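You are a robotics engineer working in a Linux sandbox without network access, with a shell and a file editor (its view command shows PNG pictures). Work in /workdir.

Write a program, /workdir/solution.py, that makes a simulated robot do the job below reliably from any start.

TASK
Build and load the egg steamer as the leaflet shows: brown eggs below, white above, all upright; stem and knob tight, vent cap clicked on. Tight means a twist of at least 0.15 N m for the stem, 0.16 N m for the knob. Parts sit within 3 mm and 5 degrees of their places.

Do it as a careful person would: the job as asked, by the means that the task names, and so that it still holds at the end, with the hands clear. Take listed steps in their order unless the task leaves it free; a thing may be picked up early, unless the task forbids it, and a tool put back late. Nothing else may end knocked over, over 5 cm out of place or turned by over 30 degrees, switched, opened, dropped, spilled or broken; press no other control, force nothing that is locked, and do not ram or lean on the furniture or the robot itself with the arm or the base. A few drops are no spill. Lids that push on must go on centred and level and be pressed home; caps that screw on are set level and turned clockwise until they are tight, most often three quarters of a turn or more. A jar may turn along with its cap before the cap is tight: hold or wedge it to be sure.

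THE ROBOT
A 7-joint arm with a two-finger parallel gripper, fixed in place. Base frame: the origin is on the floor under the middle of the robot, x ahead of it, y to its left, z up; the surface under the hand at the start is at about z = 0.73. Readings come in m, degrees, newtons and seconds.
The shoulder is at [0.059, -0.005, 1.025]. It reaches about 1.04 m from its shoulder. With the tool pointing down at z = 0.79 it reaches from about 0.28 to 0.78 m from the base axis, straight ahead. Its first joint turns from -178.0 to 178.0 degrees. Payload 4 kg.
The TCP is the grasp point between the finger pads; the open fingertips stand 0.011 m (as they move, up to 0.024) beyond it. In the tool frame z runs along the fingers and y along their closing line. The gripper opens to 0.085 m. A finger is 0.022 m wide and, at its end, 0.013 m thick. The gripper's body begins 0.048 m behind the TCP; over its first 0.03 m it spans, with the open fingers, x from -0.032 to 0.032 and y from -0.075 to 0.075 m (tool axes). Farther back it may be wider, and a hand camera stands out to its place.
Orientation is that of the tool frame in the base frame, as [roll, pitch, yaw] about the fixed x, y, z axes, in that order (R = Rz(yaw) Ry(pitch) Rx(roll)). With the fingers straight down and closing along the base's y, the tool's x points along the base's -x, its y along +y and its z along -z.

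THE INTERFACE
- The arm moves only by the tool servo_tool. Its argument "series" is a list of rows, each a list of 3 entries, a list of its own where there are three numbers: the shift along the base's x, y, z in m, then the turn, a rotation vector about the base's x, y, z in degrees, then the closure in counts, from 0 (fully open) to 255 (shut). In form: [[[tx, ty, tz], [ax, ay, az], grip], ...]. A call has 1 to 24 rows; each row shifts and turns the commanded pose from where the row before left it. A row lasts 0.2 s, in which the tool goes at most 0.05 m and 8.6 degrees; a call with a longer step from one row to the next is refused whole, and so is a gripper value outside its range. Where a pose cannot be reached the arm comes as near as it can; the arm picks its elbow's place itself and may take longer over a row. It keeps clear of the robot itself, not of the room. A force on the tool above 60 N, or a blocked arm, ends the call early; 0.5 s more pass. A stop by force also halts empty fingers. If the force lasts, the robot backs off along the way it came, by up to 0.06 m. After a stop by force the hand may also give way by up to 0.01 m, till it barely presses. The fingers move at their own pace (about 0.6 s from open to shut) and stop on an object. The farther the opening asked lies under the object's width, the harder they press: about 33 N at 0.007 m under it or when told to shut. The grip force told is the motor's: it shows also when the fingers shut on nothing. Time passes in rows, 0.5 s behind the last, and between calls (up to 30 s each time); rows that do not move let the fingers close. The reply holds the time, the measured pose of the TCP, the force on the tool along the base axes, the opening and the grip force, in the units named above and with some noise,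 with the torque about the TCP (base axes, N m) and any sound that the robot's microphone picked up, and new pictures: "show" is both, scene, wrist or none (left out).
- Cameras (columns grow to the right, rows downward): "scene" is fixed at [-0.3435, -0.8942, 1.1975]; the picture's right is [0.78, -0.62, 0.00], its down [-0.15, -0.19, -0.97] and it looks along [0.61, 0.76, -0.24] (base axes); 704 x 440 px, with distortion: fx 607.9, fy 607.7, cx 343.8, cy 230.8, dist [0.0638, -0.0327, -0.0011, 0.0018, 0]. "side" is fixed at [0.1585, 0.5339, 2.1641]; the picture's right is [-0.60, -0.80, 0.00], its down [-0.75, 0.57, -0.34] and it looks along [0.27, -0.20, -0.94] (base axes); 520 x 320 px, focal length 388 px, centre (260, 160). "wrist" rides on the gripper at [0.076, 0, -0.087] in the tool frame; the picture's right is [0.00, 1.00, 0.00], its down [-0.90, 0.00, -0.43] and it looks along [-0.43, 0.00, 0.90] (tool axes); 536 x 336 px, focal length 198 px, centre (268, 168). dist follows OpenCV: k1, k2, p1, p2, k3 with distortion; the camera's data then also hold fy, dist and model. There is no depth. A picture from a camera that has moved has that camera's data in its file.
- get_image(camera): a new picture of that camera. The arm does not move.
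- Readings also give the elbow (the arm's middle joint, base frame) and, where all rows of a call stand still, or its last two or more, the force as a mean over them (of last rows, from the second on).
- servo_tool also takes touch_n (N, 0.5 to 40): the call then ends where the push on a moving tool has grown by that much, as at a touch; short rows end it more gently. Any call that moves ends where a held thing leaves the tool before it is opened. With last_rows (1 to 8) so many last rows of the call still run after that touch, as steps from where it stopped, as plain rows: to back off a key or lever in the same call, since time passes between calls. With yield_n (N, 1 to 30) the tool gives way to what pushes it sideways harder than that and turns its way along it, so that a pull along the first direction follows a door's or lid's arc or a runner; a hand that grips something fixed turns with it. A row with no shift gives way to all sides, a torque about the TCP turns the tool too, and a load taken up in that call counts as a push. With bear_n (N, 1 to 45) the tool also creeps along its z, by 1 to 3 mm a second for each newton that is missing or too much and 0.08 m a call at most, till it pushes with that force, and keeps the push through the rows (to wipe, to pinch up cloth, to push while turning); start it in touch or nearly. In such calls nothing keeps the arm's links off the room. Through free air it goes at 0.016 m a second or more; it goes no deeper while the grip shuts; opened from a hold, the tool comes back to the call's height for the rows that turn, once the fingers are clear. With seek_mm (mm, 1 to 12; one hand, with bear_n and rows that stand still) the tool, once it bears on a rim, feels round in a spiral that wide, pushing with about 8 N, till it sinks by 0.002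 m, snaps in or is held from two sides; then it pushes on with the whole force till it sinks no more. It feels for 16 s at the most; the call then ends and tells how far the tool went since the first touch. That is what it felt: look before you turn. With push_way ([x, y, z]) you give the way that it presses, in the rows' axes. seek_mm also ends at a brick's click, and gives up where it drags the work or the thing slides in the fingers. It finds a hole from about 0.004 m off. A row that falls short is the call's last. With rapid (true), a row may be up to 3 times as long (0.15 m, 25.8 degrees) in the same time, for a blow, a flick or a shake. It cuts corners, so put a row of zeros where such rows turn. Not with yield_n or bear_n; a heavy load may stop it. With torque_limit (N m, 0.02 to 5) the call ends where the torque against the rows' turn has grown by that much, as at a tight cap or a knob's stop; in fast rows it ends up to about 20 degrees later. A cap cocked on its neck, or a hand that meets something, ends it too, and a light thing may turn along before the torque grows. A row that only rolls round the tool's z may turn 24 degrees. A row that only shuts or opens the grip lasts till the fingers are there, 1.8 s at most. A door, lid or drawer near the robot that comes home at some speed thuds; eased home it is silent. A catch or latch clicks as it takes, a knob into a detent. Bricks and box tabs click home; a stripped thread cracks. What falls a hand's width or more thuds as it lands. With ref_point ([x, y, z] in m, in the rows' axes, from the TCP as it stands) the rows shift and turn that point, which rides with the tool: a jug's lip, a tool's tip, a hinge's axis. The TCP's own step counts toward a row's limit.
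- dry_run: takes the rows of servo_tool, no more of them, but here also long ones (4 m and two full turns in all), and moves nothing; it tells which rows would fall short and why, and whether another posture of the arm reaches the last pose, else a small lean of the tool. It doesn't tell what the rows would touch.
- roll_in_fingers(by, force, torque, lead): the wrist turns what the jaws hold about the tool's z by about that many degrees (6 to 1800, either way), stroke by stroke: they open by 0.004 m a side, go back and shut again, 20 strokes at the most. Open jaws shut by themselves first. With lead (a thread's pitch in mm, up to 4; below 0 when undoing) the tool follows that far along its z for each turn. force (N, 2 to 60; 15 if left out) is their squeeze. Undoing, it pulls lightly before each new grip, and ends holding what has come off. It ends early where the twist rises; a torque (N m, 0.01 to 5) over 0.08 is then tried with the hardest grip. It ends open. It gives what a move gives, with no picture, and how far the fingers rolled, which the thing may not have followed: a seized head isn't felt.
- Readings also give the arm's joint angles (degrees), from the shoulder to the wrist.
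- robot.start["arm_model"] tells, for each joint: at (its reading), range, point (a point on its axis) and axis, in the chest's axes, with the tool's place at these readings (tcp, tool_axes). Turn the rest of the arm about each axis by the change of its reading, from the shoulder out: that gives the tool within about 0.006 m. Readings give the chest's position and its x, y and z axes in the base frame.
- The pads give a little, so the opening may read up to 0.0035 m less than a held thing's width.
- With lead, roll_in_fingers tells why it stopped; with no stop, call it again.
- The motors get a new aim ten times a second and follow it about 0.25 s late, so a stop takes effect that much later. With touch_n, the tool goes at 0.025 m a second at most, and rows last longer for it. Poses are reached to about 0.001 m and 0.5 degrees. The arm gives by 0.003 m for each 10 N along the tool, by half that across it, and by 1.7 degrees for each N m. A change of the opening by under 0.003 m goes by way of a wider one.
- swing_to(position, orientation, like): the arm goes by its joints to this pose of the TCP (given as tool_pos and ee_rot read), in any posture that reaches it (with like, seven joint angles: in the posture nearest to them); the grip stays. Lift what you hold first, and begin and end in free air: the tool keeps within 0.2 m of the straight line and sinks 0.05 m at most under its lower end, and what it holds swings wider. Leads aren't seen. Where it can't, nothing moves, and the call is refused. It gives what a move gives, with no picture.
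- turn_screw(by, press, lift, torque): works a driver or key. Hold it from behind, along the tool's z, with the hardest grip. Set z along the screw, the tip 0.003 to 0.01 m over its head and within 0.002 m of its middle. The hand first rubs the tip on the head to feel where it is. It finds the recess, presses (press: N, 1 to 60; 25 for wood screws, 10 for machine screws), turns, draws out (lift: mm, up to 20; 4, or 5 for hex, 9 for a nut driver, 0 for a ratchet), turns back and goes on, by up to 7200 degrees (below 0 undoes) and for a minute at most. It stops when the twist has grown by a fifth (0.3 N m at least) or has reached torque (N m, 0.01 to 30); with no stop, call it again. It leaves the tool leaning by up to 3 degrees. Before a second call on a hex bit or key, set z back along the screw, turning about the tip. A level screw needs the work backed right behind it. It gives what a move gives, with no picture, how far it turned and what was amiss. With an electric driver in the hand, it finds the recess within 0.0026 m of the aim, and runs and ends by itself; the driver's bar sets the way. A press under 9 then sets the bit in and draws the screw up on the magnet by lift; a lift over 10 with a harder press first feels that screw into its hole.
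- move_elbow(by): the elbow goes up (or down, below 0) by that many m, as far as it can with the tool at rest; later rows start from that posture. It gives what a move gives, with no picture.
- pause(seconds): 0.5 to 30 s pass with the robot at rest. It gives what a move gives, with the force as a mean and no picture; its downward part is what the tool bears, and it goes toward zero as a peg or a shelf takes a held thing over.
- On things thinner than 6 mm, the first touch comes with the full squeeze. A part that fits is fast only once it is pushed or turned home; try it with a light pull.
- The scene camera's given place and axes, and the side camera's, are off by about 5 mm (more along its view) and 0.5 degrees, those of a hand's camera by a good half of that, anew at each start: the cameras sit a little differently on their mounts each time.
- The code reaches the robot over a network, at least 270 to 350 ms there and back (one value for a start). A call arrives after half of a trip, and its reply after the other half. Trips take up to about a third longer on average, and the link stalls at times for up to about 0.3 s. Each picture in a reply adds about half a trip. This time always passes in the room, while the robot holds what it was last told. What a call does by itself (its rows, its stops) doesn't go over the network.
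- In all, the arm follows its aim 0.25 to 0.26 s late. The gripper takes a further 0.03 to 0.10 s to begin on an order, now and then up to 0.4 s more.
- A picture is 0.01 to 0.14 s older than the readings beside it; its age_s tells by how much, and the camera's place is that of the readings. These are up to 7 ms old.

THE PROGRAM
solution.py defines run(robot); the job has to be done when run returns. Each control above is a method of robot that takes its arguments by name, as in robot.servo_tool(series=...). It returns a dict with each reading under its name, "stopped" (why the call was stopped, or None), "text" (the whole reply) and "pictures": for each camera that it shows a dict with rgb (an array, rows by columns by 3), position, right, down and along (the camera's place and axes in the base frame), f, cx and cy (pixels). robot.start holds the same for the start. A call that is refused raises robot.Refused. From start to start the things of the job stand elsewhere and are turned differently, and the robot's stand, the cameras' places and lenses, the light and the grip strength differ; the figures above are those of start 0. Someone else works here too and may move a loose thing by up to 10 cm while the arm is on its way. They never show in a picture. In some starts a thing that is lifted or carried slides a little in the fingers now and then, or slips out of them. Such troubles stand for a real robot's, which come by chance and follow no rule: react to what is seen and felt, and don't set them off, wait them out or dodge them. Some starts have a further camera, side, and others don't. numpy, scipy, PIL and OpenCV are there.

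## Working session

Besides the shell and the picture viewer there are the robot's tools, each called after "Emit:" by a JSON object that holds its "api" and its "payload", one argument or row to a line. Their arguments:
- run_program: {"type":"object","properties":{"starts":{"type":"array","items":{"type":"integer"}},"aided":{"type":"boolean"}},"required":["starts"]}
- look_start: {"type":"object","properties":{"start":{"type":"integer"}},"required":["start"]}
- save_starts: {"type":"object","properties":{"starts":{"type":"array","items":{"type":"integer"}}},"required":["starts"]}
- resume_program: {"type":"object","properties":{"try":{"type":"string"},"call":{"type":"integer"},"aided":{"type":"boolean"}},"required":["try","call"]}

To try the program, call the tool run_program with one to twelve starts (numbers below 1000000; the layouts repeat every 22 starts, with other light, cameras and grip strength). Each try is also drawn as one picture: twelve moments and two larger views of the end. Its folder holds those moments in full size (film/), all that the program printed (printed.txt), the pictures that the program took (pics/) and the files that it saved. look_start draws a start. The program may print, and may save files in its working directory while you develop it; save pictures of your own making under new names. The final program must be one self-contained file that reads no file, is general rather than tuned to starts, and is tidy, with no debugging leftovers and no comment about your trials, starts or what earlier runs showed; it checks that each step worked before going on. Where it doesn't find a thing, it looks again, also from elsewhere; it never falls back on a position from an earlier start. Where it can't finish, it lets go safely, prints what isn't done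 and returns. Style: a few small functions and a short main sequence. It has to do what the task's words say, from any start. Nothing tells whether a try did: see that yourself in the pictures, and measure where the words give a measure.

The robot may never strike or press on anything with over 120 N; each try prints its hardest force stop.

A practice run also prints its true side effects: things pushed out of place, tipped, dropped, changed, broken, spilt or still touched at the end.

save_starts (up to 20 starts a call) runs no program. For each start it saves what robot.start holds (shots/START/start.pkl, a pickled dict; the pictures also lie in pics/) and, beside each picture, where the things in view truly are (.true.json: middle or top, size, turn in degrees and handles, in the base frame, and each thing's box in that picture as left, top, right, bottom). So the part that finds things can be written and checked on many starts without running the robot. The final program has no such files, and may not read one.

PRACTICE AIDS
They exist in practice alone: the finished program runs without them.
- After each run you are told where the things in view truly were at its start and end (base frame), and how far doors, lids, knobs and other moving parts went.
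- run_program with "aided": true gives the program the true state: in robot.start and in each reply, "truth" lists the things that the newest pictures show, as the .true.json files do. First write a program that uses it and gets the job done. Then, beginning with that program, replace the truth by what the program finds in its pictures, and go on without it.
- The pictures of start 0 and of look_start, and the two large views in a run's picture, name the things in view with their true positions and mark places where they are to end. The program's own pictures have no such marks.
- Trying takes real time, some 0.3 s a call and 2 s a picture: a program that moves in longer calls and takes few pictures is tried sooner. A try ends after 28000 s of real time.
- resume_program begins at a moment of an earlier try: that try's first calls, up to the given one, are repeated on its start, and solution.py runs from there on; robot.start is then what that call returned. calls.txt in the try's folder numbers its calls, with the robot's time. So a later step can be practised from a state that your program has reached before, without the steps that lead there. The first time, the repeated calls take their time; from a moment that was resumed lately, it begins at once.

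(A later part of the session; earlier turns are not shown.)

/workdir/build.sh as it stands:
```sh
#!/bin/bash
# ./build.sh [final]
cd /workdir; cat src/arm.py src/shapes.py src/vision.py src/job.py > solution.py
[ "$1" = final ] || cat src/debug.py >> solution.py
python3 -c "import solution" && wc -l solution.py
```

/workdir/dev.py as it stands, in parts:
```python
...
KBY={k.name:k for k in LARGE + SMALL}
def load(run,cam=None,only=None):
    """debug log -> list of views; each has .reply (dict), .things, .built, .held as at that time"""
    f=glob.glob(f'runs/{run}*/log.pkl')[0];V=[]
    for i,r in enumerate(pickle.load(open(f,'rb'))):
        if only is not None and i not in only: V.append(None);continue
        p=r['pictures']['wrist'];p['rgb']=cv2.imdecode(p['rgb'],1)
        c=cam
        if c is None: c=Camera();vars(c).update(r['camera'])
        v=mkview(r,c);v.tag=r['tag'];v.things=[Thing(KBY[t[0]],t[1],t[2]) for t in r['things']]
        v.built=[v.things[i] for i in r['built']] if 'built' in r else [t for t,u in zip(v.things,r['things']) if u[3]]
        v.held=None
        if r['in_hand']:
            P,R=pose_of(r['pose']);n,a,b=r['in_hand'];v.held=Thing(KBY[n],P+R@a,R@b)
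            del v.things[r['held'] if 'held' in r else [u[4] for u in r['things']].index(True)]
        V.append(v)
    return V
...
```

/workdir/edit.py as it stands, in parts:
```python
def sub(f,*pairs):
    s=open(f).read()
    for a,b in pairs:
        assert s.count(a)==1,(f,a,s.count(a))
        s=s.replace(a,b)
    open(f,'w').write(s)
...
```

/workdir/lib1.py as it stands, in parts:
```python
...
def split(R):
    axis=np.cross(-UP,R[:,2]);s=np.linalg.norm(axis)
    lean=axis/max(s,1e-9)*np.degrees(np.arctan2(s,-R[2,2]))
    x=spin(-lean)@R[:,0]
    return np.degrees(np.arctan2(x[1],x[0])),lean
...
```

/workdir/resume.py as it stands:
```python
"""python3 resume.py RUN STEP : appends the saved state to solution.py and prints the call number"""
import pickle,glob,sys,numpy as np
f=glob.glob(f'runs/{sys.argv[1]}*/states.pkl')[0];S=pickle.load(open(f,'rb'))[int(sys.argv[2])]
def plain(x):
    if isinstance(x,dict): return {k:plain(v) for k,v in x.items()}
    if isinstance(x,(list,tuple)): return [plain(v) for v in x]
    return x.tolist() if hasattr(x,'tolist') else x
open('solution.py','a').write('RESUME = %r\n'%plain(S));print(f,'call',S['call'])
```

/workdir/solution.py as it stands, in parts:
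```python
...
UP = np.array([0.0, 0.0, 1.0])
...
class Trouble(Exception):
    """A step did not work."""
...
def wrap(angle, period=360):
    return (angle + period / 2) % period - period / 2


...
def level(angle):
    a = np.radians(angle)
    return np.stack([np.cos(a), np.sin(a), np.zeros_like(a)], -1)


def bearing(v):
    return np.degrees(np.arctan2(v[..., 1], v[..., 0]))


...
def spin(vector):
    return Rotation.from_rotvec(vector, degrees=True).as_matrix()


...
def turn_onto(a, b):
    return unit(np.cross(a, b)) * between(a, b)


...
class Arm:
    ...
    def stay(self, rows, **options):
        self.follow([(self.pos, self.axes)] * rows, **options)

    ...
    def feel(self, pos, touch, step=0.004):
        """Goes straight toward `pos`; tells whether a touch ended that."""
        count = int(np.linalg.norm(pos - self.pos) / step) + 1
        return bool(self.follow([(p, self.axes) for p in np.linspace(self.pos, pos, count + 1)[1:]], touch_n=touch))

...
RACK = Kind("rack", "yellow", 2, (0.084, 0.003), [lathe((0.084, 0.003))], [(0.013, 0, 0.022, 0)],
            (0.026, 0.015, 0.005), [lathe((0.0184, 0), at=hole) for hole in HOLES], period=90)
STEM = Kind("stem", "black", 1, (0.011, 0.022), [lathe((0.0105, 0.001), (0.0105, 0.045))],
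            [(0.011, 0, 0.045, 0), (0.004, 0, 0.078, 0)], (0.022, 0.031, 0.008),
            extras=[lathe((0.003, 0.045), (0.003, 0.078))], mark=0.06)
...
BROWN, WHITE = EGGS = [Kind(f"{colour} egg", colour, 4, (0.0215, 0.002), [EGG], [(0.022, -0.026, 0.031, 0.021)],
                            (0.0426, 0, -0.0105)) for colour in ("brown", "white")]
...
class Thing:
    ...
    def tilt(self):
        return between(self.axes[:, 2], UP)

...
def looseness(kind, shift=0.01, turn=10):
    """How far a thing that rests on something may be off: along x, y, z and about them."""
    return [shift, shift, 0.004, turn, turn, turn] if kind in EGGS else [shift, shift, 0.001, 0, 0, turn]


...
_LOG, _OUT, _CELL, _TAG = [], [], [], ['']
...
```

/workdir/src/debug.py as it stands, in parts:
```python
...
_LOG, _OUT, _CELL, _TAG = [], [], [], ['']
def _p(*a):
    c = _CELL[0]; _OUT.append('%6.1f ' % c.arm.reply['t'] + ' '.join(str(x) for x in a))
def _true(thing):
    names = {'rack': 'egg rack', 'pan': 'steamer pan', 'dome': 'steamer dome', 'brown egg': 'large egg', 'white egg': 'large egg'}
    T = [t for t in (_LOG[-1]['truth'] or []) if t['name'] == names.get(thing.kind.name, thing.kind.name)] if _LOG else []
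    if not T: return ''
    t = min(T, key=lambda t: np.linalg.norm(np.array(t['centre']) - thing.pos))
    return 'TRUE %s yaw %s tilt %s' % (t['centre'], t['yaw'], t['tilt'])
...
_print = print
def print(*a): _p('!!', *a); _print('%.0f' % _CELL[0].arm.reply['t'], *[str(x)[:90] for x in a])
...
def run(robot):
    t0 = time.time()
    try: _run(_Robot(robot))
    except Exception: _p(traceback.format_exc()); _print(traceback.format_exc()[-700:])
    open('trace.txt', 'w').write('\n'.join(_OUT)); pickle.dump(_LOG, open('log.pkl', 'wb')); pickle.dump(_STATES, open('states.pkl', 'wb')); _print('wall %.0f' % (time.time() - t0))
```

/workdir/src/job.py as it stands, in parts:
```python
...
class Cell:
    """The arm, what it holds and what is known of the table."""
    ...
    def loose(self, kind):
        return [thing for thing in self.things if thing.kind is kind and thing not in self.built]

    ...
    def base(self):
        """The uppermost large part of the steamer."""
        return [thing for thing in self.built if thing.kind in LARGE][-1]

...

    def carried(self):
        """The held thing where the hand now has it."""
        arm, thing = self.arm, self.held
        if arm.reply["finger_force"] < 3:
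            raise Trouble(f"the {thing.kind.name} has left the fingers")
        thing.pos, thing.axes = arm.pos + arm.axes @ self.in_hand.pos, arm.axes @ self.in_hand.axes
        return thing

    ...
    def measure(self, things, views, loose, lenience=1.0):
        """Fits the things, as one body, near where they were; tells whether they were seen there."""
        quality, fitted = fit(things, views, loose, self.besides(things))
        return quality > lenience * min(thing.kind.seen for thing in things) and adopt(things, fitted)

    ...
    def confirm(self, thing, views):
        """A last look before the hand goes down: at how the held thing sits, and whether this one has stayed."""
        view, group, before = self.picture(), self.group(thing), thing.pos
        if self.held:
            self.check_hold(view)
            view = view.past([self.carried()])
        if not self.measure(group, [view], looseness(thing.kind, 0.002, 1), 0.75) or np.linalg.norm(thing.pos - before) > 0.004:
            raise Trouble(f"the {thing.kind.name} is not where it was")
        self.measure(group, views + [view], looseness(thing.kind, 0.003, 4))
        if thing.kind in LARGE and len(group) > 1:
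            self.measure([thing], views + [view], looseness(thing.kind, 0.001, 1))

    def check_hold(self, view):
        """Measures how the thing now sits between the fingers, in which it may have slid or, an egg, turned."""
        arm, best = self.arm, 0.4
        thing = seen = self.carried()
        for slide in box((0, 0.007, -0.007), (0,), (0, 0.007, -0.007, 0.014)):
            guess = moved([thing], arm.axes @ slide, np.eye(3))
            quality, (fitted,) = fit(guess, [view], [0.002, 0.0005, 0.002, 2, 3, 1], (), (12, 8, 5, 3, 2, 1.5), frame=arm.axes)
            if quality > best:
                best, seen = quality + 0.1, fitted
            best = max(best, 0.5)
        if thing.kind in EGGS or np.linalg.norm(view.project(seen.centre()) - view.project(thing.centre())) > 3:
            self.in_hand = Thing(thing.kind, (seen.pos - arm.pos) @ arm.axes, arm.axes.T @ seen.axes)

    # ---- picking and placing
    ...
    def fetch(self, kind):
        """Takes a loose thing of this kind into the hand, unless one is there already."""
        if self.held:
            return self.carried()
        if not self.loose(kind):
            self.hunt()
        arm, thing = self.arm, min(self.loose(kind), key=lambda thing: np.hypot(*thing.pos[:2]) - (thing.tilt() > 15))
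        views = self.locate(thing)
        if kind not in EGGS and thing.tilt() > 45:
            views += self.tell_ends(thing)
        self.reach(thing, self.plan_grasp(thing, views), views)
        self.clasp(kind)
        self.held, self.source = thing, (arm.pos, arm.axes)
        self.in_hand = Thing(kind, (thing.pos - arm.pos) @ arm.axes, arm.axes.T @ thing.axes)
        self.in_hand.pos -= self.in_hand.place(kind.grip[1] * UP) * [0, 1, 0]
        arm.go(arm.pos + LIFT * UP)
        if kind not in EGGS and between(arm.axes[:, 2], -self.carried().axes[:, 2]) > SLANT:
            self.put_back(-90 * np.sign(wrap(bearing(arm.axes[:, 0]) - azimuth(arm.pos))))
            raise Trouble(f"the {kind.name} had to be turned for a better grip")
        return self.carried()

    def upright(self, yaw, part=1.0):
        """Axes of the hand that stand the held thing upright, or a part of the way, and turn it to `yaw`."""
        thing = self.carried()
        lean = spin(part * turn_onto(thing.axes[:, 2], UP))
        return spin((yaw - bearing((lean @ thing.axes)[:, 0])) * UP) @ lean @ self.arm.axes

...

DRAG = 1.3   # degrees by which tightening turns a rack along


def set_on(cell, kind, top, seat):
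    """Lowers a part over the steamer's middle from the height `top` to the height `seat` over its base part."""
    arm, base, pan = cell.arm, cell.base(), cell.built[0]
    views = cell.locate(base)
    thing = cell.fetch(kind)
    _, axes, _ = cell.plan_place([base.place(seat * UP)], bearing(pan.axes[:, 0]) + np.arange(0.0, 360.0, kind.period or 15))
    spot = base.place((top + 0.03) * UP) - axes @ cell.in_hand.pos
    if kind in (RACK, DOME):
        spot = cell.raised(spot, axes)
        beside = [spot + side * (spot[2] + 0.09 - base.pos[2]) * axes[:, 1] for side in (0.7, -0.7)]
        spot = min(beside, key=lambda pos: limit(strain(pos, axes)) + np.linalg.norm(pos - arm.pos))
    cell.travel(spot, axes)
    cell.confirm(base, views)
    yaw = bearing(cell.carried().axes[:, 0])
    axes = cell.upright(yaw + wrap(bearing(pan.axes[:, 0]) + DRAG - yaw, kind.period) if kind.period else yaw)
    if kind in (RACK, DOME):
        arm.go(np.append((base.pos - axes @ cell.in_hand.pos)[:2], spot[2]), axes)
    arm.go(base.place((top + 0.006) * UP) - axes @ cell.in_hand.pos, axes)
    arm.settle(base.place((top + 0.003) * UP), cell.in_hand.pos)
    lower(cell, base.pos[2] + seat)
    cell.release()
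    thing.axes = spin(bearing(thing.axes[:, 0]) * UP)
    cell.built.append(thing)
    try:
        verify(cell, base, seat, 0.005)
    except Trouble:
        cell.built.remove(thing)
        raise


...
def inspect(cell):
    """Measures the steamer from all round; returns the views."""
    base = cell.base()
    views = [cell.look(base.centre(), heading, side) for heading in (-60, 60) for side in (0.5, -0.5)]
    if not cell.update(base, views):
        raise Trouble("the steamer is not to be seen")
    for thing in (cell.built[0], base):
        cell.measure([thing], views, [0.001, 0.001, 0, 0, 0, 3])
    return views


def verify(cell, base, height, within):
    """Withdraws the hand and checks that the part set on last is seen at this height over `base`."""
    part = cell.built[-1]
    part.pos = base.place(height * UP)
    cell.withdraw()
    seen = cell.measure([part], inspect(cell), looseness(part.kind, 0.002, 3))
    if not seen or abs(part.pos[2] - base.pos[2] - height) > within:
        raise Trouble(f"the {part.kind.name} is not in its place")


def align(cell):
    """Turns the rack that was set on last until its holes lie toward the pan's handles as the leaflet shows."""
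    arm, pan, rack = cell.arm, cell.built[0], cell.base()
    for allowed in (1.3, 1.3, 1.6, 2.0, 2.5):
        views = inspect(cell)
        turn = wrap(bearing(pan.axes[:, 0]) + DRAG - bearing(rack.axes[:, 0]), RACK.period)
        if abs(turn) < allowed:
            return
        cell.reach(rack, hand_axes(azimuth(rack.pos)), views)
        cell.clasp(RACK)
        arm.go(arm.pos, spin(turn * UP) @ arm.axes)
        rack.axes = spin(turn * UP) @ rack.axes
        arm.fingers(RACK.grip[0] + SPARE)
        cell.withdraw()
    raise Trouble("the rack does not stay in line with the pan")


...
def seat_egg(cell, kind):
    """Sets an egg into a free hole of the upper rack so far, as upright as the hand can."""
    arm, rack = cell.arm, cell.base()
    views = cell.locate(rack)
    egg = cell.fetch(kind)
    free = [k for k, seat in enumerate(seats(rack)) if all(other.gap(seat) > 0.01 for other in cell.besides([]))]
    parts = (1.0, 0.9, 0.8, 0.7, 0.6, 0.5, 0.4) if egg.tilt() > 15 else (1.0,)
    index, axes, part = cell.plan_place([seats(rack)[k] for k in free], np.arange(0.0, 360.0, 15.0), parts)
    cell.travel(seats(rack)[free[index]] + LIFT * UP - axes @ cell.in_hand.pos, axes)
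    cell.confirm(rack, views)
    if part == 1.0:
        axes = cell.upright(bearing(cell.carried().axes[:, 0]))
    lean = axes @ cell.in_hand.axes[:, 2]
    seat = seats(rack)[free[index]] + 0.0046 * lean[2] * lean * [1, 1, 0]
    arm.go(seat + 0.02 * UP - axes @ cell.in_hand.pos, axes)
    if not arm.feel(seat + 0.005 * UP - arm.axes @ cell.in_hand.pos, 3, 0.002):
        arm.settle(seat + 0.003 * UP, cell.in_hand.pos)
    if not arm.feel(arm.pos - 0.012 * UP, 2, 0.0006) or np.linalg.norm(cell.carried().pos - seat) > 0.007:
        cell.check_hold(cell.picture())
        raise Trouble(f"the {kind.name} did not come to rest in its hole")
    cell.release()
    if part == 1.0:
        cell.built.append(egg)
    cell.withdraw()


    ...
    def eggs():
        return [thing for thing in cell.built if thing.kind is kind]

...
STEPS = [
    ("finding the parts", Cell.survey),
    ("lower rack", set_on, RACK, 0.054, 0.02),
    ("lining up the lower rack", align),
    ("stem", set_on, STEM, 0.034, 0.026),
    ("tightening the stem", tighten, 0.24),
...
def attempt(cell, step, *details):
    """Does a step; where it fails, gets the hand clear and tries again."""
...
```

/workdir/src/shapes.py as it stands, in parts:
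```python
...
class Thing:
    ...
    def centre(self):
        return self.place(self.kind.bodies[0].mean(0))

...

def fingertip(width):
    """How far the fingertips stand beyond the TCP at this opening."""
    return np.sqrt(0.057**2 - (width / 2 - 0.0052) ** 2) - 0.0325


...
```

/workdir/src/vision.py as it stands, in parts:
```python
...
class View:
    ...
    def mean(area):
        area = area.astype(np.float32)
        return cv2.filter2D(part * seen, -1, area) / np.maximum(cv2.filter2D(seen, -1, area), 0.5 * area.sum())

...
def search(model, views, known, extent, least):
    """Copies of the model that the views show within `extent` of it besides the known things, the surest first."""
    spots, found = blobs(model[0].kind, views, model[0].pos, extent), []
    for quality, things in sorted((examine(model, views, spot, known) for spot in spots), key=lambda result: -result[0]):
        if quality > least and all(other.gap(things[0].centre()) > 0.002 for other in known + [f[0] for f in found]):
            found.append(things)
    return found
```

```bash
cd /workdir && cat > sumr.py <<'EOF'
# per run: rack yaw against the pan by step, eggs, dome, pushes
import re,glob,sys,numpy as np
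w=lambda a:(a+45)%90-45
D={4:[],9:[]};ET=[]
for f in sorted(glob.glob(f'runs/{sys.argv[1]}_*/trace.txt')):
    step=0;yaw={};eggs={};seat={};dome=[];push={};pan=None;tq=[]
    for l in open(f):
        m=re.search(r'=== step (\d+)',l)
        if m: step=int(m[1])
        if '> seat_egg' in l: seat[step]=seat.get(step,0)+1
        if 'push_way' in l: push[step]=push.get(step,'')+('s' if 'seek' in l else 'p')
        if 'torque_limit' in l: tq.append(('T' if 'torque' in l.split('}')[1] else '-'))
        m=re.search(r'fit (\w+) (\d+)v (\d+)t q ([\d.]+) ([a-z ]+) \[([^\]]*)\] tilt ([\d.]+)@\S+ yaw (\S+)(?: TRUE \[([^\]]*)\] yaw (\S+) tilt (\S+))?',l)
        if not m: continue
        p=np.array(m[6].split(),float)
        if m[1]=='inspect':
            if m[5]=='pan': pan=(p,float(m[8]))
            if m[5]=='rack': yaw.setdefault(step,[]).append(round(w(float(m[8])-pan[1]),1))
            if m[5]=='dome': dome.append(round(float(np.linalg.norm((p-pan[0])[:2]))*1000,1))
        if m[1]=='load_eggs': eggs.setdefault(step,[]).append('%.0f/%s'%(float(m[7]),m[11]));ET.append((float(m[7]),float(m[11] or 'nan')))
    for k in D:
        if k in yaw: D[k].append(yaw[k][-1]-yaw[k-2][-1])
    print(f[5:17],'yaw',' '.join('%d:%s'%(k,','.join(map(str,v))) for k,v in yaw.items() if k in(2,4,7,9,10)),'| dome',dome,'| push',''.join('%d%s '%kv for kv in push.items()),''.join(tq))
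    print('      eggs',list(seat.values()),' | '.join(' '.join(v) for v in eggs.values()))
print({k:(np.mean(v).round(1),np.std(v).round(1)) for k,v in D.items()})
EOF
python3 sumr.py 029
```

```text
029_start64/ yaw 2:5.4,1.4 4:1.0 7:2.6,1.4 9:0.0 10:0.5,-0.3 | dome [2.6, 2.5, 0.8, 0.7, 0.8] | push 1pps 3p 6pps 8p 11p 13p  TT
      eggs [4, 7] 2/2 3/2 3/1 4/3 | 5/4 2/4 5/3 7/4 2/3 2/2 2/1 4/1
029_start65/ yaw 2:1.1 4:0.8 7:1.0 9:-1.6 10:-1.3 | dome [1.6, 1.7, 0.8, 0.6] | push 1p 3p 6p 8p 11p 13p  TT
      eggs [5, 4] 4/2 2/0 5/2 1/1 3/2 2/0 1/1 1/1 | 1/1 2/1 3/4 4/1
029_start66/ yaw 2:1.7 4:1.3 7:1.3 9:-0.7 10:-1.6 | dome [0.6, 0.7, 2.1, 1.9, 1.3] | push 1p 3p 6pps 8p 11p 13p  TT
      eggs [4, 4] 2/1 2/0 2/1 1/1 | 1/2 1/1 2/3 1/2
029_start67/ yaw 2:1.3 4:0.9 7:1.9 9:0.1 10:-1.2,-0.8 | dome [2.0, 2.0, 0.1, 0.6, 0.7] | push 1pp 3p 6p 8p 11p 13p  TT
      eggs [4, 6] 1/0 0/1 2/0 2/1 | 6/5 0/0 2/2 4/2 1/0 1/2 4/2 1/0
029_start69/ yaw 2:-1.5,1.2 4:1.0 7:1.5 9:-1.0 10:-1.3 | dome [1.3, 1.5, 2.2, 1.9, 1.6] | push 1pp 3pps 6p 8p 11p 13p  TT
      eggs [5, 4] 2/3 1/1 2/1 1/2 | 4/4 1/1 2/0 4/3
029_start73/ yaw 2:1.3 4:0.9 7:2.7,1.7 9:-0.6 10:-0.9 | dome [1.9, 2.1, 1.2, 1.0, 1.0] | push 1p 3p 6pp 8p 11p 13p  TT
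      eggs [4, 6] 1/0 2/2 2/0 1/1 | 2/2 0/1 1/1 3/1
029_start76/ yaw 2:1.2 4:0.7 7:1.5 9:0.4 10:0.9,1.0 | dome [1.2, 1.0, 1.0, 1.0] | push 1p 3p 6p 8p 11p 13p  T-T
      eggs [4, 8] 0/1 3/1 3/1 2/2 | 5/5 2/2 2/1 6/4 2/2 3/1 1/1 4/0
029_start79/ yaw 2:2.0 4:1.7 | dome [] | push 1p 3p 6ppppp  T
      eggs [7] 6/4 4/0 4/2 2/2 5/0 3/2 3/2 3/2 4/2 1/2 4/2 5/2 4/2 2/2 4/1 4/1
029_start80/ yaw 2:1.6 4:1.4 7:2.1 9:-0.9 10:-1.3 | dome [2.2, 2.1, 0.9, 0.6, 0.6] | push 1p 3p 6p 8p 11pp 13p  T-T
      eggs [4, 4] 4/1 2/2 2/2 2/1 | 1/2 2/4 2/1 2/3
029_start82/ yaw 2:1.2 4:0.5 7:1.7 9:-1.9 10:-2.5 | dome [0.4, 0.4, 0.4, 0.6] | push 1p 3p 6p 8p 11p 13p  T-T
      eggs [4, 4] 1/2 1/0 0/1 2/1 | 1/1 1/1 2/1 2/0
029_start83/ yaw 2:1.4 4:1.0 7:1.7 9:-0.7 10:-1.1,-2.1 | dome [1.1, 1.1, 1.8, 1.9, 0.5] | push 1pp 3p 6pp 8p 11p 13p  TT
      eggs [4, 6] 1/0 1/2 3/2 2/1 | 5/4 2/1 5/3 1/2 1/1 2/2 2/1 3/3
029_start84/ yaw 2:1.4 4:1.1 7:1.6 9:-0.9 10:0.7 | dome [1.3, 1.5, 1.4, 1.4] | push 1p 3p 6p 8p 11p 13p  TT
      eggs [4, 4] 3/2 2/1 2/1 2/1 | 3/1 2/2 4/1 4/2
{4: (np.float64(-0.4), np.float64(0.1)), 9: (np.float64(-2.3), np.float64(0.7))}
```

```bash
cd /workdir && python3 - <<'EOF'
from edit import *
sub('src/job.py',
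('''DRAG = 1.3   # degrees by which tightening turns a rack along


''','''def misturn(cell, rack):
    """The turn that lines the rack up with the pan, allowing for how far tightening will drag it along."""
    drag = 2.5 if any(thing.kind is STEM for thing in cell.built) else 0.4
    return wrap(bearing(cell.built[0].axes[:, 0]) + drag - bearing(rack.axes[:, 0]), RACK.period)


'''),
('''    yaw = bearing(cell.carried().axes[:, 0])
    axes = cell.upright(yaw + wrap(bearing(pan.axes[:, 0]) + DRAG - yaw, kind.period) if kind.period else yaw)
''','''    axes = cell.upright(bearing(cell.carried().axes[:, 0]) + (misturn(cell, thing) if kind is RACK else 0))
'''),
('''    arm, pan, rack = cell.arm, cell.built[0], cell.base()
    for allowed in (1.3,''','''    arm, rack = cell.arm, cell.base()
    for allowed in (1.3,'''),
('''        turn = wrap(bearing(pan.axes[:, 0]) + DRAG - bearing(rack.axes[:, 0]), RACK.period)
''','''        turn = misturn(cell, rack)
'''),
('''        cell.measure([thing], views, [0.001, 0.001, 0, 0, 0, 3])
''','''        cell.measure([thing], views, [0.001, 0.001, 0, 0, 0, 3], 0.65)
'''),
('''inspect(cell), looseness(part.kind, 0.002, 3))''','''inspect(cell), looseness(part.kind, 0.002, 3), 0.65)'''),
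('''views + [view], looseness(thing.kind, 0.001, 1))''','''views + [view], looseness(thing.kind, 0.001, 1), 0.65)'''))
sub('src/debug.py',("pickle.dump(_LOG, open('log.pkl', 'wb'));","[pickle.dump(_LOG[i:i + 80], open('log%d.pkl' % (i // 80), 'wb')) for i in range(0, len(_LOG), 80)];"))
sub('dev.py',("""    f=glob.glob(f'runs/{run}*/log.pkl')[0];V=[]
    for i,r in enumerate(pickle.load(open(f,'rb'))):""","""    V=[]
    for i,r in enumerate(records(run)):"""),
("def load(run,","""def records(run):
    d=glob.glob(f'runs/{run}*/')[0]
    return [r for f in sorted(glob.glob(d+'log*.pkl')) for r in pickle.load(open(f,'rb'))]
def load(run,"""))
EOF
cat > src/exp1.py <<'EOF'

# ---- experiment: centring an egg before release
import inspect as _insp
_V = dict(variant='A', k=0)
_release, _seats = Cell.release, seats
def _rel(cell):
    arm = cell.arm; p0 = arm.pos
    if _V['variant'] == 'B': arm.stay(5, bear_n=4, push_way=[0, 0, -1], yield_n=1)
    if _V['variant'] == 'C': arm.stay(3, bear_n=7, push_way=[0, 0, -1])
    if _V['variant'] == 'D': arm.feel(arm.pos - 0.01 * UP, 7, 0.0005)
    _p('XX', _V['variant'], 'moved', ((arm.pos - p0) * 1000).round(1), 'tilt', cell.carried().tilt().round(1))
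    _release(cell)
Cell.release = _rel
_settle = Arm.settle
def _set(arm, target, point=np.zeros(3)):
    if point.any(): _V['k'] += 1; off = 0.002 * level(np.array(100.0 * _V['k'])); target = target + off; _p('XX off', (off * 1000).round(1))
    _settle(arm, target, point)
Arm.settle = _set
def experiment(cell):
    for variant in 'BCDA':
        _V['variant'] = variant
        for _ in range(4): attempt(cell, seat_egg, BROWN)
        views = inspect(cell); out = []
        for egg in [t for t in cell.built if t.kind is BROWN]:
            cell.measure([egg], views, looseness(BROWN, 0.003)); out.append('%.1f/%s' % (egg.tilt(), _true(egg).split()[-1])); cell.built.remove(egg)
        _print(variant, out, cell.built[0].pos)
        for t in cell.loose(BROWN): assert np.linalg.norm((t.pos - cell.base().pos)[:2]) < 0.1
_init2 = Cell.__init__
def _cell2(s, robot):
    _init2(s, robot); STEPS[:] = [('exp', experiment)]
Cell.__init__ = _cell2
EOF
./build.sh && cat src/exp1.py >> solution.py && python3 resume.py 029_start79 5
```

```text
1175 solution.py
runs/029_start79/states.pkl call 192
```

Emit:
{"api": "resume_program", "payload": {
  "try": "029_start79",
  "call": 192,
  "aided": true
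}}

```text
start 79: the program ran to its end; ended at 1430 s after 583 calls; force stops 0; side effects: none; picture: runs/030_start79/film.png
truly, at the start (base frame, m): steamer pan middle [0.537, 0.133, 0.757], turned 82.0 degrees; egg rack middle [0.795, 0.53, 0.741], turned -158.0 degrees; egg rack middle [0.78, 0.27, 0.741], turned -92.0 degrees; large egg middle [0.464, 0.494, 0.758], turned -87.0 degrees; large egg middle [0.521, 0.451, 0.765], turned -90.0 degrees; large egg middle [0.521, 0.388, 0.765], turned -90.0 degrees; large egg middle [0.521, 0.325, 0.765], turned -90.0 degrees; large egg middle [0.565, 0.576, 0.758], turned -119.0 degrees; large egg middle [0.585, 0.451, 0.765], turned -90.0 degrees; large egg middle [0.585, 0.388, 0.765], turned -90.0 degrees; large egg middle [0.585, 0.325, 0.765], turned -90.0 degrees; steamer dome middle [0.734, -0.126, 0.81], turned -100.0 degrees; stem middle [0.502, -0.239, 0.769], turned 48.0 degrees; knob middle [0.596, -0.134, 0.74], turned -13.0 degrees; vent cap middle [0.56, -0.068, 0.737], turned -5.0 degrees; red checked towel middle [0.561, -0.374, 0.75]
truly, at the end (base frame, m): steamer pan middle [0.536, 0.133, 0.757], turned 82.0 degrees; egg rack middle [0.795, 0.53, 0.741], turned -158.0 degrees; egg rack middle [0.536, 0.133, 0.761], turned -7.0 degrees; large egg middle [0.578, 0.167, 0.768], turned -166.0 degrees; large egg middle [0.493, 0.1, 0.768], turned -47.0 degrees; large egg middle [0.57, 0.092, 0.768], turned 28.0 degrees; large egg middle [0.502, 0.176, 0.767], turned 162.0 degrees; large egg middle [0.565, 0.576, 0.758], turned -119.0 degrees; large egg middle [0.58, 0.447, 0.765], turned -88.0 degrees; large egg middle [0.582, 0.384, 0.765], turned -88.0 degrees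; large egg middle [0.584, 0.321, 0.765], turned -88.0 degrees; steamer dome middle [0.734, -0.126, 0.81], turned -100.0 degrees; stem middle [0.536, 0.133, 0.811], turned 44.0 degrees; knob middle [0.596, -0.134, 0.74], turned -13.0 degrees; vent cap middle [0.56, -0.068, 0.737], turned -5.0 degrees; leaflet middle [0.998, 0.046, 0.863], turned -91.0 degrees
B ['4.1/2', '3.5/1', '2.0/3', '2.0/3'] [0.537  0.1336 0.7298]
C ['4.3/1', '2.9/1', '6.6/4', '0.6/0'] [0.5366 0.1335 0.7299]
D ['1.9/0', '2.1/2', '8.5/4', '2.6/2'] [0.5364 0.1332 0.73  ]
A ['1.3/2', '3.2/1', '8.4/5', '0.5/2'] [0.5362 0.1331 0.7296]
wall 1155
```

```bash
cd /workdir && sed 's/ q \[[^]]*\]//' runs/030_start79/trace.txt | grep -E "XX|yield_n|bear_n|'touch_n': 7|place heading|fit experiment|held release" | cut -c1-210 | head -70
```

```text
 493.7   place heading -79 tilt 8 1.0 seat [0.5029 0.1766 0.7671]
 507.4 XX off [-0.3  2.   0. ]
 511.6      #31 st 5 {'bear_n': 4, 'push_way': [0, 0, -1], 'yield_n': 1} [0.5023, 0.1789, 0.7809] F [0.4, -1.2, 0.7] Mz 0.01 w 0.0429 22.0 ['mean force: [-0.14, -2.18, 1.75]']
 513.5 XX B moved [-0.1 -1.1 -2.4] tilt 0.3
 513.5   held release brown egg [0.5028 0.1768 0.7663] tilt 0.3@-26 yaw -104.8
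 551.9   place heading 107 tilt 8 1.0 seat [0.5699 0.0917 0.767 ]
 564.9 XX off [-1.9 -0.7  0. ]
 573.0      #68 st 5 {'bear_n': 4, 'push_way': [0, 0, -1], 'yield_n': 1} [0.57, 0.0896, 0.7803] F [1.6, -0.5, 1.5] Mz -0.01 w 0.0426 19.9 ['mean force: [2.02, -0.74, 1.45]']
 574.8 XX B moved [ 0.7 -0.7 -2.1] tilt 0.0
 574.8   held release brown egg [0.5695 0.0902 0.7657] tilt 0.0@131 yaw 75.0
 619.4   place heading 27 tilt 9 1.0 seat [0.579  0.1673 0.7671]
 633.5 XX off [ 1.  -1.7  0. ]
 637.3      #101 st 5 {'bear_n': 4, 'push_way': [0, 0, -1], 'yield_n': 1} [0.5746, 0.1616, 0.7832] F [-2.3, -0.3, 3.0] Mz 0.04 w 0.0431 19.9 ['mean force: [-2.54, -0.12, 2.02]']
 639.1 XX B moved [-0.9 -0.4 -1.8] tilt 0.3
 639.1   held release brown egg [0.5786 0.166  0.764 ] tilt 0.3@-67 yaw -104.7
 678.5   place heading 8 tilt 3 1.0 seat [0.4937 0.1012 0.7674]
 689.8 XX off [1.5 1.3 0. ]
 694.5      #135 st 5 {'bear_n': 4, 'push_way': [0, 0, -1], 'yield_n': 1} [0.4943, 0.1016, 0.7805] F [-0.8, -0.1, 1.6] Mz 0.0 w 0.0423 16.0 ['mean force: [-1.82, -1.32, 2.37]']
 696.3 XX B moved [-1.1 -0.8 -1.7] tilt 0.3
 696.3   held release brown egg [0.4941 0.1016 0.7682] tilt 0.3@-168 yaw 29.8
 721.6   fit experiment 4v 1t q 0.69 brown egg [0.5034 0.1768 0.7666] tilt 4.1@-16 yaw -105.0 TRUE [0.504, 0.177, 0.768] yaw 163.0 tilt 2
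 721.6   fit experiment 4v 1t q 0.75 brown egg [0.5688 0.0909 0.7657] tilt 3.5@46 yaw 76.3 TRUE [0.569, 0.091, 0.768] yaw -20.0 tilt 1
 721.6   fit experiment 4v 1t q 0.74 brown egg [0.5795 0.1669 0.7663] tilt 2.0@13 yaw -103.7 TRUE [0.58, 0.167, 0.768] yaw -177.0 tilt 3
 721.6   fit experiment 4v 1t q 0.78 brown egg [0.4931 0.1009 0.7666] tilt 2.0@-174 yaw 29.6 TRUE [0.493, 0.101, 0.768] yaw -60.0 tilt 3
 754.0   place heading 26 tilt 5 1.0 seat [0.4936 0.1013 0.7674]
 762.8 XX off [-1.5  1.3  0. ]
 767.3      #179 st 3 {'bear_n': 7, 'push_way': [0, 0, -1]} [0.4941, 0.1014, 0.779] F [-0.5, -3.2, 7.1] Mz 0.04 w 0.0425 18.9 ['mean force: [-0.77, -3.18, 3.99]']
 768.7 XX C moved [ 0.2 -0.4 -1.7] tilt 0.3
 768.7   held release brown egg [0.4931 0.1005 0.7656] tilt 0.3@-21 yaw 45.3
 805.5   place heading 95 tilt 2 1.0 seat [0.5034 0.1767 0.7673]
 813.6 XX off [-1.  -1.7  0. ]
 817.3      #209 st 3 {'bear_n': 7, 'push_way': [0, 0, -1]} [0.5029, 0.1766, 0.7782] F [1.2, 0.1, 7.8] Mz 0.01 w 0.0427 19.0 ['mean force: [0.71, 0.1, 5.11]']
 818.7 XX C moved [ 0.3  0.1 -0.6] tilt 0.3
 818.7   held release brown egg [0.5036 0.1756 0.7654] tilt 0.3@173 yaw -104.8
 862.9   place heading -65 tilt 3 1.0 seat [0.5696 0.0915 0.7672]
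 871.7 XX off [ 1.9 -0.7  0. ]
 876.5      #245 st 3 {'bear_n': 7, 'push_way': [0, 0, -1]} [0.5705, 0.0912, 0.7816] F [-5.3, -0.9, 7.3] Mz 0.0 w 0.0428 18.3 ['mean force: [-3.97, 0.05, 5.59]']
 877.9 XX C moved [-0.6  0.2 -0.7] tilt 0.0
 877.9   held release brown egg [0.5696 0.0909 0.7678] tilt 0.0@4 yaw 90.0
 913.8   place heading 25 tilt 3 1.0 seat [0.5795 0.1661 0.7669]
 922.7 XX off [0.3 2.  0. ]
 926.6      #276 st 3 {'bear_n': 7, 'push_way': [0, 0, -1]} [0.5812, 0.1704, 0.7833] F [-2.7, -3.1, 6.5] Mz 0.02 w 0.0426 21.8 ['mean force: [-2.21, -1.79, 5.09]']
 928.0 XX C moved [-0.1 -0.6 -1.2] tilt 0.2
 928.0   held release brown egg [0.5792 0.168  0.7676] tilt 0.2@-134 yaw -105.1
 954.7   fit experiment 4v 1t q 0.75 brown egg [0.4929 0.1007 0.7667] tilt 4.3@57 yaw 47.7 TRUE [0.493, 0.101, 0.768] yaw -42.0 tilt 1
 954.7   fit experiment 4v 1t q 0.71 brown egg [0.5028 0.1767 0.7661] tilt 2.9@-32 yaw -106.6 TRUE [0.503, 0.177, 0.767] yaw 161.0 tilt 1
 954.7   fit experiment 4v 1t q 0.72 brown egg [0.5687 0.0912 0.7666] tilt 6.6@49 yaw 92.5 TRUE [0.569, 0.092, 0.768] yaw -5.0 tilt 4
 954.7   fit experiment 4v 1t q 0.71 brown egg [0.5788 0.1667 0.7661] tilt 0.6@-46 yaw -104.5 TRUE [0.579, 0.167, 0.767] yaw -176.0 tilt 0
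 988.0   place heading 22 tilt 4 1.0 seat [0.4938 0.1005 0.7669]
 996.5 XX off [-2.  0.  0.]
1001.2      #321 st 21 {'touch_n': 7} [0.4934, 0.101, 0.7784] F [1.2, -0.4, 1.1] Mz 0.0 w 0.0429 21.4 ['stopped in row 10: TOUCH']
1004.1 XX D moved [ 0.   0.1 -0.2] tilt 0.0
1004.1   held release brown egg [0.4926 0.1002 0.7658] tilt 0.0@47 yaw 59.8
1044.0   place heading 94 tilt 0 1.0 seat [0.5031 0.1764 0.767 ]
1052.3 XX off [ 0.3 -2.   0. ]
1057.0      #356 st 21 {'touch_n': 7} [0.5028, 0.1759, 0.7785] F [-0.1, 1.0, -0.4] Mz 0.0 w 0.0429 19.2 ['stopped in row 11: TOUCH']
1060.0 XX D moved [ 0.   0.  -0.2] tilt 0.2
1060.0   held release brown egg [0.5032 0.1753 0.7663] tilt 0.2@170 yaw -105.0
1099.8   place heading -66 tilt 6 1.0 seat [0.5692 0.0912 0.7674]
1108.9 XX off [1.9 0.7 0. ]
1111.5      #388 st 21 {'touch_n': 7} [0.5707, 0.0897, 0.7823] F [-0.3, -0.4, -0.4] Mz -0.04 w 0.0426 18.6 ['stopped in row 10: TOUCH']
1114.3 XX D moved [-0.4 -0.3 -0.7] tilt 0.3
1114.3   held release brown egg [0.5701 0.0914 0.7685] tilt 0.3@155 yaw 120.2
1156.2   place heading 32 tilt 4 1.0 seat [0.5787 0.1664 0.7668]
1164.8 XX off [-1.   1.7  0. ]
1168.7      #425 st 21 {'touch_n': 7} [0.5784, 0.1665, 0.7789] F [1.8, -2.7, 1.1] Mz -0.02 w 0.0429 18.7 ['stopped in row 15: TOUCH']
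1172.5 XX D moved [ 0.  -1.  -2.7] tilt 0.4
1172.5   held release brown egg [0.5782 0.1664 0.7663] tilt 0.4@-140 yaw -90.1
1199.1   fit experiment 4v 1t q 0.78 brown egg [0.4931 0.0999 0.7668] tilt 1.9@48 yaw 59.6 TRUE [0.494, 0.1, 0.768] yaw -28.0 tilt 0
1199.1   fit experiment 4v 1t q 0.69 brown egg [0.502  0.1758 0.7664] tilt 2.1@-16 yaw -107.4 TRUE [0.502, 0.176, 0.768] yaw 163.0 tilt 2
```

```bash
cd /workdir && cat > t34.py <<'EOF'
# egg tilts: at pick, in hand (fit, true), after release (measured, true)
import re,glob,sys,numpy as np
RX=r'fit (\w+) (\d+)v (\d+)t q ([\d.]+) ([a-z ]+) \[([^\]]*)\] tilt ([\d.]+)@(\S+) yaw (\S+)(?: TRUE \[([^\]]*)\] yaw (\S+) tilt (\S+))?'
rows=[]
for f in sorted(glob.glob(f'runs/{sys.argv[1]}_*/trace.txt')):
    pend=[];pick=hand=None;ht=0
    for l in open(f):
        m=re.search(r'place heading (\S+) tilt (\S+)',l)
        if m: ht=float(m[2]);hand=None
        m=re.search(r'held release (\w+) egg \[([^\]]*)\]',l)
        if m and hand and pick: pend.append((np.array(m[2].split(),float),m[1],pick,hand,ht))
        m=re.search(RX,l)
        if not m or not m[5].endswith('egg'): continue
        p=np.array(m[6].split(),float);v=(float(m[7]),float(m[8]),float(m[12] or 'nan'))
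        if m[1]=='confirm': pick=v
        if m[1]=='check_hold' and hand is None: hand=v
        if m[1]=='load_eggs':
            c=[x for x in pend if np.linalg.norm(x[0]-p)<.01]
            if c: x=c[-1];rows.append((f[9:16],x[1],*x[2],*x[3],x[4],*v));pend=[y for y in pend if np.linalg.norm(y[0]-p)>=.01]
for col in('brown','white'):
    A=np.array([r[2:] for r in rows if r[1]==col]);rms=lambda x:np.sqrt(np.nanmean(x**2)).round(1)
    s=A[:,2]<1.5
    print(col,len(A),'from upright',s.sum(),'pick est',rms(A[s,0]),'pick true',rms(A[s,2]),'hand fit',rms(A[s,3]),'hand true',rms(A[s,5]),'final meas',rms(A[s,7]),'final true',rms(A[s,9]),'| others: final true',rms(A[~s,9]))
for r in rows:
    if r[-1]>=3: print(r[0],r[1],'pick %.1f@%.0f true %.0f | hand %.1f@%.0f true %.0f | handtilt %.0f | final %.1f@%.0f true %.0f'%r[2:])
EOF
python3 t34.py 029
```

```text
brown 52 from upright 48 pick est 1.9 pick true 0.0 hand fit 1.6 hand true 2.1 final meas 2.5 final true 1.6 | others: final true 1.3
white 51 from upright 39 pick est 1.5 pick true 0.2 hand fit 1.7 hand true 1.5 final meas 3.2 final true 2.5 | others: final true 2.1
start64 brown pick 3.5@-149 true 0 | hand 2.7@29 true 4 | handtilt 6 | final 4.0@105 true 3
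start64 white pick 1.9@-93 true 0 | hand 4.9@107 true 1 | handtilt 2 | final 5.0@117 true 4
start64 white pick 1.8@-126 true 0 | hand 1.8@-55 true 2 | handtilt 2 | final 2.2@94 true 4
start64 white pick 3.3@-120 true 0 | hand 0.4@69 true 3 | handtilt 7 | final 4.6@71 true 3
start64 white pick 2.4@-129 true 0 | hand 0.9@137 true 3 | handtilt 28 | final 7.0@-115 true 4
start65 white pick 1.1@-118 true 0 | hand 0.6@-46 true 1 | handtilt 1 | final 3.0@-103 true 4
start66 white pick 0.3@-159 true 0 | hand 0.1@138 true 1 | handtilt 0 | final 2.5@-177 true 3
start67 white pick 40.8@93 true 41 | hand 0.2@149 true 1 | handtilt 31 | final 5.5@-164 true 5
start69 brown pick 0.5@-57 true 0 | hand 2.5@100 true 3 | handtilt 1 | final 2.5@-51 true 3
start69 white pick 1.2@-111 true 0 | hand 5.1@148 true 3 | handtilt 1 | final 3.9@-63 true 4
start69 white pick 0.5@-10 true 0 | hand 0.6@-164 true 1 | handtilt 1 | final 3.9@-177 true 3
start76 white pick 0.8@143 true 0 | hand 0.8@127 true 1 | handtilt 11 | final 5.0@-147 true 5
start76 white pick 1.1@-146 true 0 | hand 1.6@172 true 2 | handtilt 20 | final 6.1@-113 true 4
start79 brown pick 1.5@-136 true 0 | hand 0.3@-57 true 1 | handtilt 9 | final 6.2@-5 true 4
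start80 white pick 1.0@170 true 0 | hand 0.7@-103 true 1 | handtilt 1 | final 2.2@-26 true 4
start80 white pick 1.7@-172 true 0 | hand 2.3@-99 true 1 | handtilt 2 | final 2.2@122 true 3
start83 white pick 1.4@-130 true 0 | hand 1.5@-79 true 1 | handtilt 11 | final 4.7@-91 true 4
start83 white pick 1.4@-154 true 0 | hand 1.5@101 true 1 | handtilt 1 | final 4.8@170 true 3
start83 white pick 4.7@-92 true 4 | hand 1.0@-67 true 0 | handtilt 4 | final 3.4@58 true 3
```

```bash
cd /workdir && python3 - <<'EOF'
from edit import *
sub('src/shapes.py',('''def fingertip(width):''','''def believed(thing, axis):
    """The measured thing, turned toward the axis it should have where it is off by no more than a camera errs."""
    turn = turn_onto(thing.axes[:, 2], axis)
    back = spin(turn * max(1 - (np.linalg.norm(turn) / 5) ** 2, 0))
    return Thing(thing.kind, thing.centre() + back @ (thing.pos - thing.centre()), back @ thing.axes)


def fingertip(width):'''))
sub('src/job.py',
('''                best, seen = quality + 0.1, fitted
''','''                best, seen = quality + 0.1, believed(fitted, thing.axes[:, 2])
'''),
('''        self.held, self.source = thing, (arm.pos, arm.axes)
        self.in_hand = Thing(kind, (thing.pos - arm.pos) @ arm.axes, arm.axes.T @ thing.axes)
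''','''        self.held, self.source = thing, (arm.pos, arm.axes)
        self.note_hold(believed(thing, UP))
'''),
('''            self.in_hand = Thing(thing.kind, (seen.pos - arm.pos) @ arm.axes, arm.axes.T @ seen.axes)
''','''            self.note_hold(seen)
'''),
('''    def carried(self):
''','''    def note_hold(self, thing):
        self.in_hand = Thing(thing.kind, (thing.pos - self.arm.pos) @ self.arm.axes, self.arm.axes.T @ thing.axes)

    def carried(self):
'''),
('''        raise Trouble(f"the {kind.name} did not come to rest in its hole")
''','''        raise Trouble(f"the {kind.name} did not come to rest in its hole")
    arm.stay(10, bear_n=6, push_way=[0, 0, -1], yield_n=1)   # the hole centres the egg
'''))
EOF
cat > src/exp2.py <<'EOF'

# ---- experiment: every other egg without the yielding push
_stay, _K = Arm.stay, [0]
def _st(arm, rows, **o):
    if 'yield_n' in o:
        _K[0] += 1; use = (_K[0] + int(_CELL[0].camera.table * 1e5)) % 2; p0 = arm.pos
        if use: _stay(arm, rows, **o)
        return _p('XX', use, ((arm.pos - p0) * 1000).round(1))
    return _stay(arm, rows, **o)
Arm.stay = _st
EOF
./build.sh && cat src/exp2.py >> solution.py && python3 -c "import solution"; sed -n '/^def seat_egg/,/^def press_cap/p' src/job.py; grep -h -B3 -A3 "did not get the vent" runs/029_start66/trace.txt | sed 's/ q \[[^]]*\]//' | cut -c1-200; grep -h -B6 -A14 "did not get the rack" runs/029_start69/trace.txt | sed 's/ q \[[^]]*\]//' | cut -c1-200
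```

```text
1186 solution.py
def seat_egg(cell, kind):
    """Sets an egg into a free hole of the upper rack so far, as upright as the hand can."""
    arm, rack = cell.arm, cell.base()
    views = cell.locate(rack)
    egg = cell.fetch(kind)
    free = [k for k, seat in enumerate(seats(rack)) if all(other.gap(seat) > 0.01 for other in cell.besides([]))]
    parts = (1.0, 0.9, 0.8, 0.7, 0.6, 0.5, 0.4) if egg.tilt() > 15 else (1.0,)
    index, axes, part = cell.plan_place([seats(rack)[k] for k in free], np.arange(0.0, 360.0, 15.0), parts)
    cell.travel(seats(rack)[free[index]] + LIFT * UP - axes @ cell.in_hand.pos, axes)
    cell.confirm(rack, views)
    if part == 1.0:
        axes = cell.upright(bearing(cell.carried().axes[:, 0]))
    lean = axes @ cell.in_hand.axes[:, 2]
    seat = seats(rack)[free[index]] + 0.0046 * lean[2] * lean * [1, 1, 0]
    arm.go(seat + 0.02 * UP - axes @ cell.in_hand.pos, axes)
    if not arm.feel(seat + 0.005 * UP - arm.axes @ cell.in_hand.pos, 3, 0.002):
        arm.settle(seat + 0.003 * UP, cell.in_hand.pos)
    if not arm.feel(arm.pos - 0.012 * UP, 2, 0.0006) or np.linalg.norm(cell.carried().pos - seat) > 0.007:
        cell.check_hold(cell.picture())
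        raise Trouble(f"the {kind.name} did not come to rest in its hole")
    arm.stay(10, bear_n=6, push_way=[0, 0, -1], yield_n=1)   # the hole centres the egg
    cell.release()
    if part == 1.0:
        cell.built.append(egg)
    cell.withdraw()


def load_eggs(cell, kind):
    """Fills the upper rack so far with eggs, and sets those anew that do not stand upright in their holes."""
    def eggs():
        return [thing for thing in cell.built if thing.kind is kind]

    for allowed in (4.5, 4.5, 4.5, 5.0, 5.5, 6.0):
        for _ in range(8):
            if len(eggs()) < kind.count:
                attempt(cell, seat_egg, kind)
        views = inspect(cell)
        for egg in eggs():
            seen = cell.measure([egg], views, looseness(kind, 0.003))
            if not seen or egg.tilt() > allowed or min(np.linalg.norm(egg.pos - seat) for seat in seats(cell.base())) > 0.003:
                cell.built.remove(egg)
        if len(eggs()) == kind.count:
            return
    raise Trouble(f"the {kind.name}s do not all stand upright")


def press_cap(cell):
1614.7      #730 st 1  [0.5281, -0.177, 0.7557] F [-0.2, -0.4, -0.2] Mz 0.0 w 0.0455 0.1 
1615.7      #731 st 1  [0.528, -0.177, 0.7559] F [0.2, -0.5, 0.1] Mz 0.02 w 0.0455 0.0 
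1616.7      #732 st 1  [0.528, -0.177, 0.7559] F [-0.1, 0.2, -0.2] Mz -0.01 w 0.0217 0.0 ['mean force: [-0.13, 0.01, -0.02]']
1617.9 !! Setback: the fingers did not get the vent cap
1617.9 > recover
1617.9      #733 st 1  [0.528, -0.177, 0.7559] F [0.2, -0.1, 0.2] Mz -0.01 w 0.0316 0.1 ['mean force: [0.05, 0.11, -0.01]']
1619.1      #734 st 3  [0.5286, -0.1773, 0.8177] F [-0.1, -0.2, -0.1] Mz -0.02 w 0.0316 0.0 
 144.9   fit confirm 1v 1t q 0.94 rack [0.6694 0.2618 0.7303] tilt 0.0@0 yaw 0.5 TRUE [0.669, 0.261, 0.741] yaw -89.0 tilt 0
 144.9   fit confirm 3v 1t q 0.91 rack [0.6694 0.2617 0.7303] tilt 0.0@0 yaw 0.5 TRUE [0.669, 0.261, 0.741] yaw -89.0 tilt 0
 144.9      #61 st 15 {'touch_n': 5} [0.6661, 0.2626, 0.7628] F [0.8, -0.8, -0.6] Mz 0.02 w 0.0423 0.1 
 149.6      #62 st 1  [0.6666, 0.2612, 0.7612] F [-0.5, -0.2, -0.2] Mz 0.01 w 0.0423 0.1 
 150.8      #63 st 1  [0.6666, 0.2613, 0.7613] F [0.0, 0.1, -0.3] Mz 0.01 w 0.0423 0.0 
 152.0      #64 st 1  [0.6666, 0.2613, 0.7612] F [0.0, -0.7, -1.3] Mz 0.02 w 0.0178 0.1 ['mean force: [0.0, 0.09, 0.28]']
 153.2 !! Setback: the fingers did not get the rack
 153.2 > recover
 153.2      #65 st 1  [0.6666, 0.2613, 0.7613] F [-0.3, -0.1, -0.9] Mz -0.01 w 0.0274 0.1 ['mean force: [0.3, -0.11, 0.19]']
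 154.6      #66 st 2  [0.6662, 0.2607, 0.8213] F [0.0, -0.9, -1.0] Mz 0.04 w 0.0274 0.1 
 155.8 > locate pan
 155.8      #67 st 14  [0.4102, 0.225, 0.941] F [-0.5, -1.2, 0.0] Mz 0.01 w 0.0274 0.2 
 159.5      #68 st 1  [0.4092, 0.2233, 0.9408] F [-0.4, 0.8, 0.1] Mz -0.01 w 0.0274 0.1 
 160.7    pic 21 locate
 160.7      #70 st 9  [0.474, 0.0092, 0.9403] F [-0.4, 0.0, -0.1] Mz 0.02 w 0.0274 0.0 
 164.0      #71 st 1  [0.475, 0.0092, 0.9389] F [-0.4, 0.0, -0.7] Mz -0.01 w 0.0274 0.1 
 165.1    pic 22 locate
 165.1   fit update 2v 1t q 0.62 pan [0.4877 0.1308 0.7295] tilt 0.0@0 yaw 90.0 TRUE [0.488, 0.13, 0.757] yaw -90.0 tilt 0
 165.1 > locate rack
 165.1      #73 st 15  [0.5798, 0.3535, 0.9395] F [0.3, 1.0, -0.2] Mz 0.04 w 0.0274 0.1 
 169.9      #74 st 1  [0.5808, 0.3509, 0.941] F [-0.2, -0.2, -0.5] Mz 0.02 w 0.0274 0.1 
```

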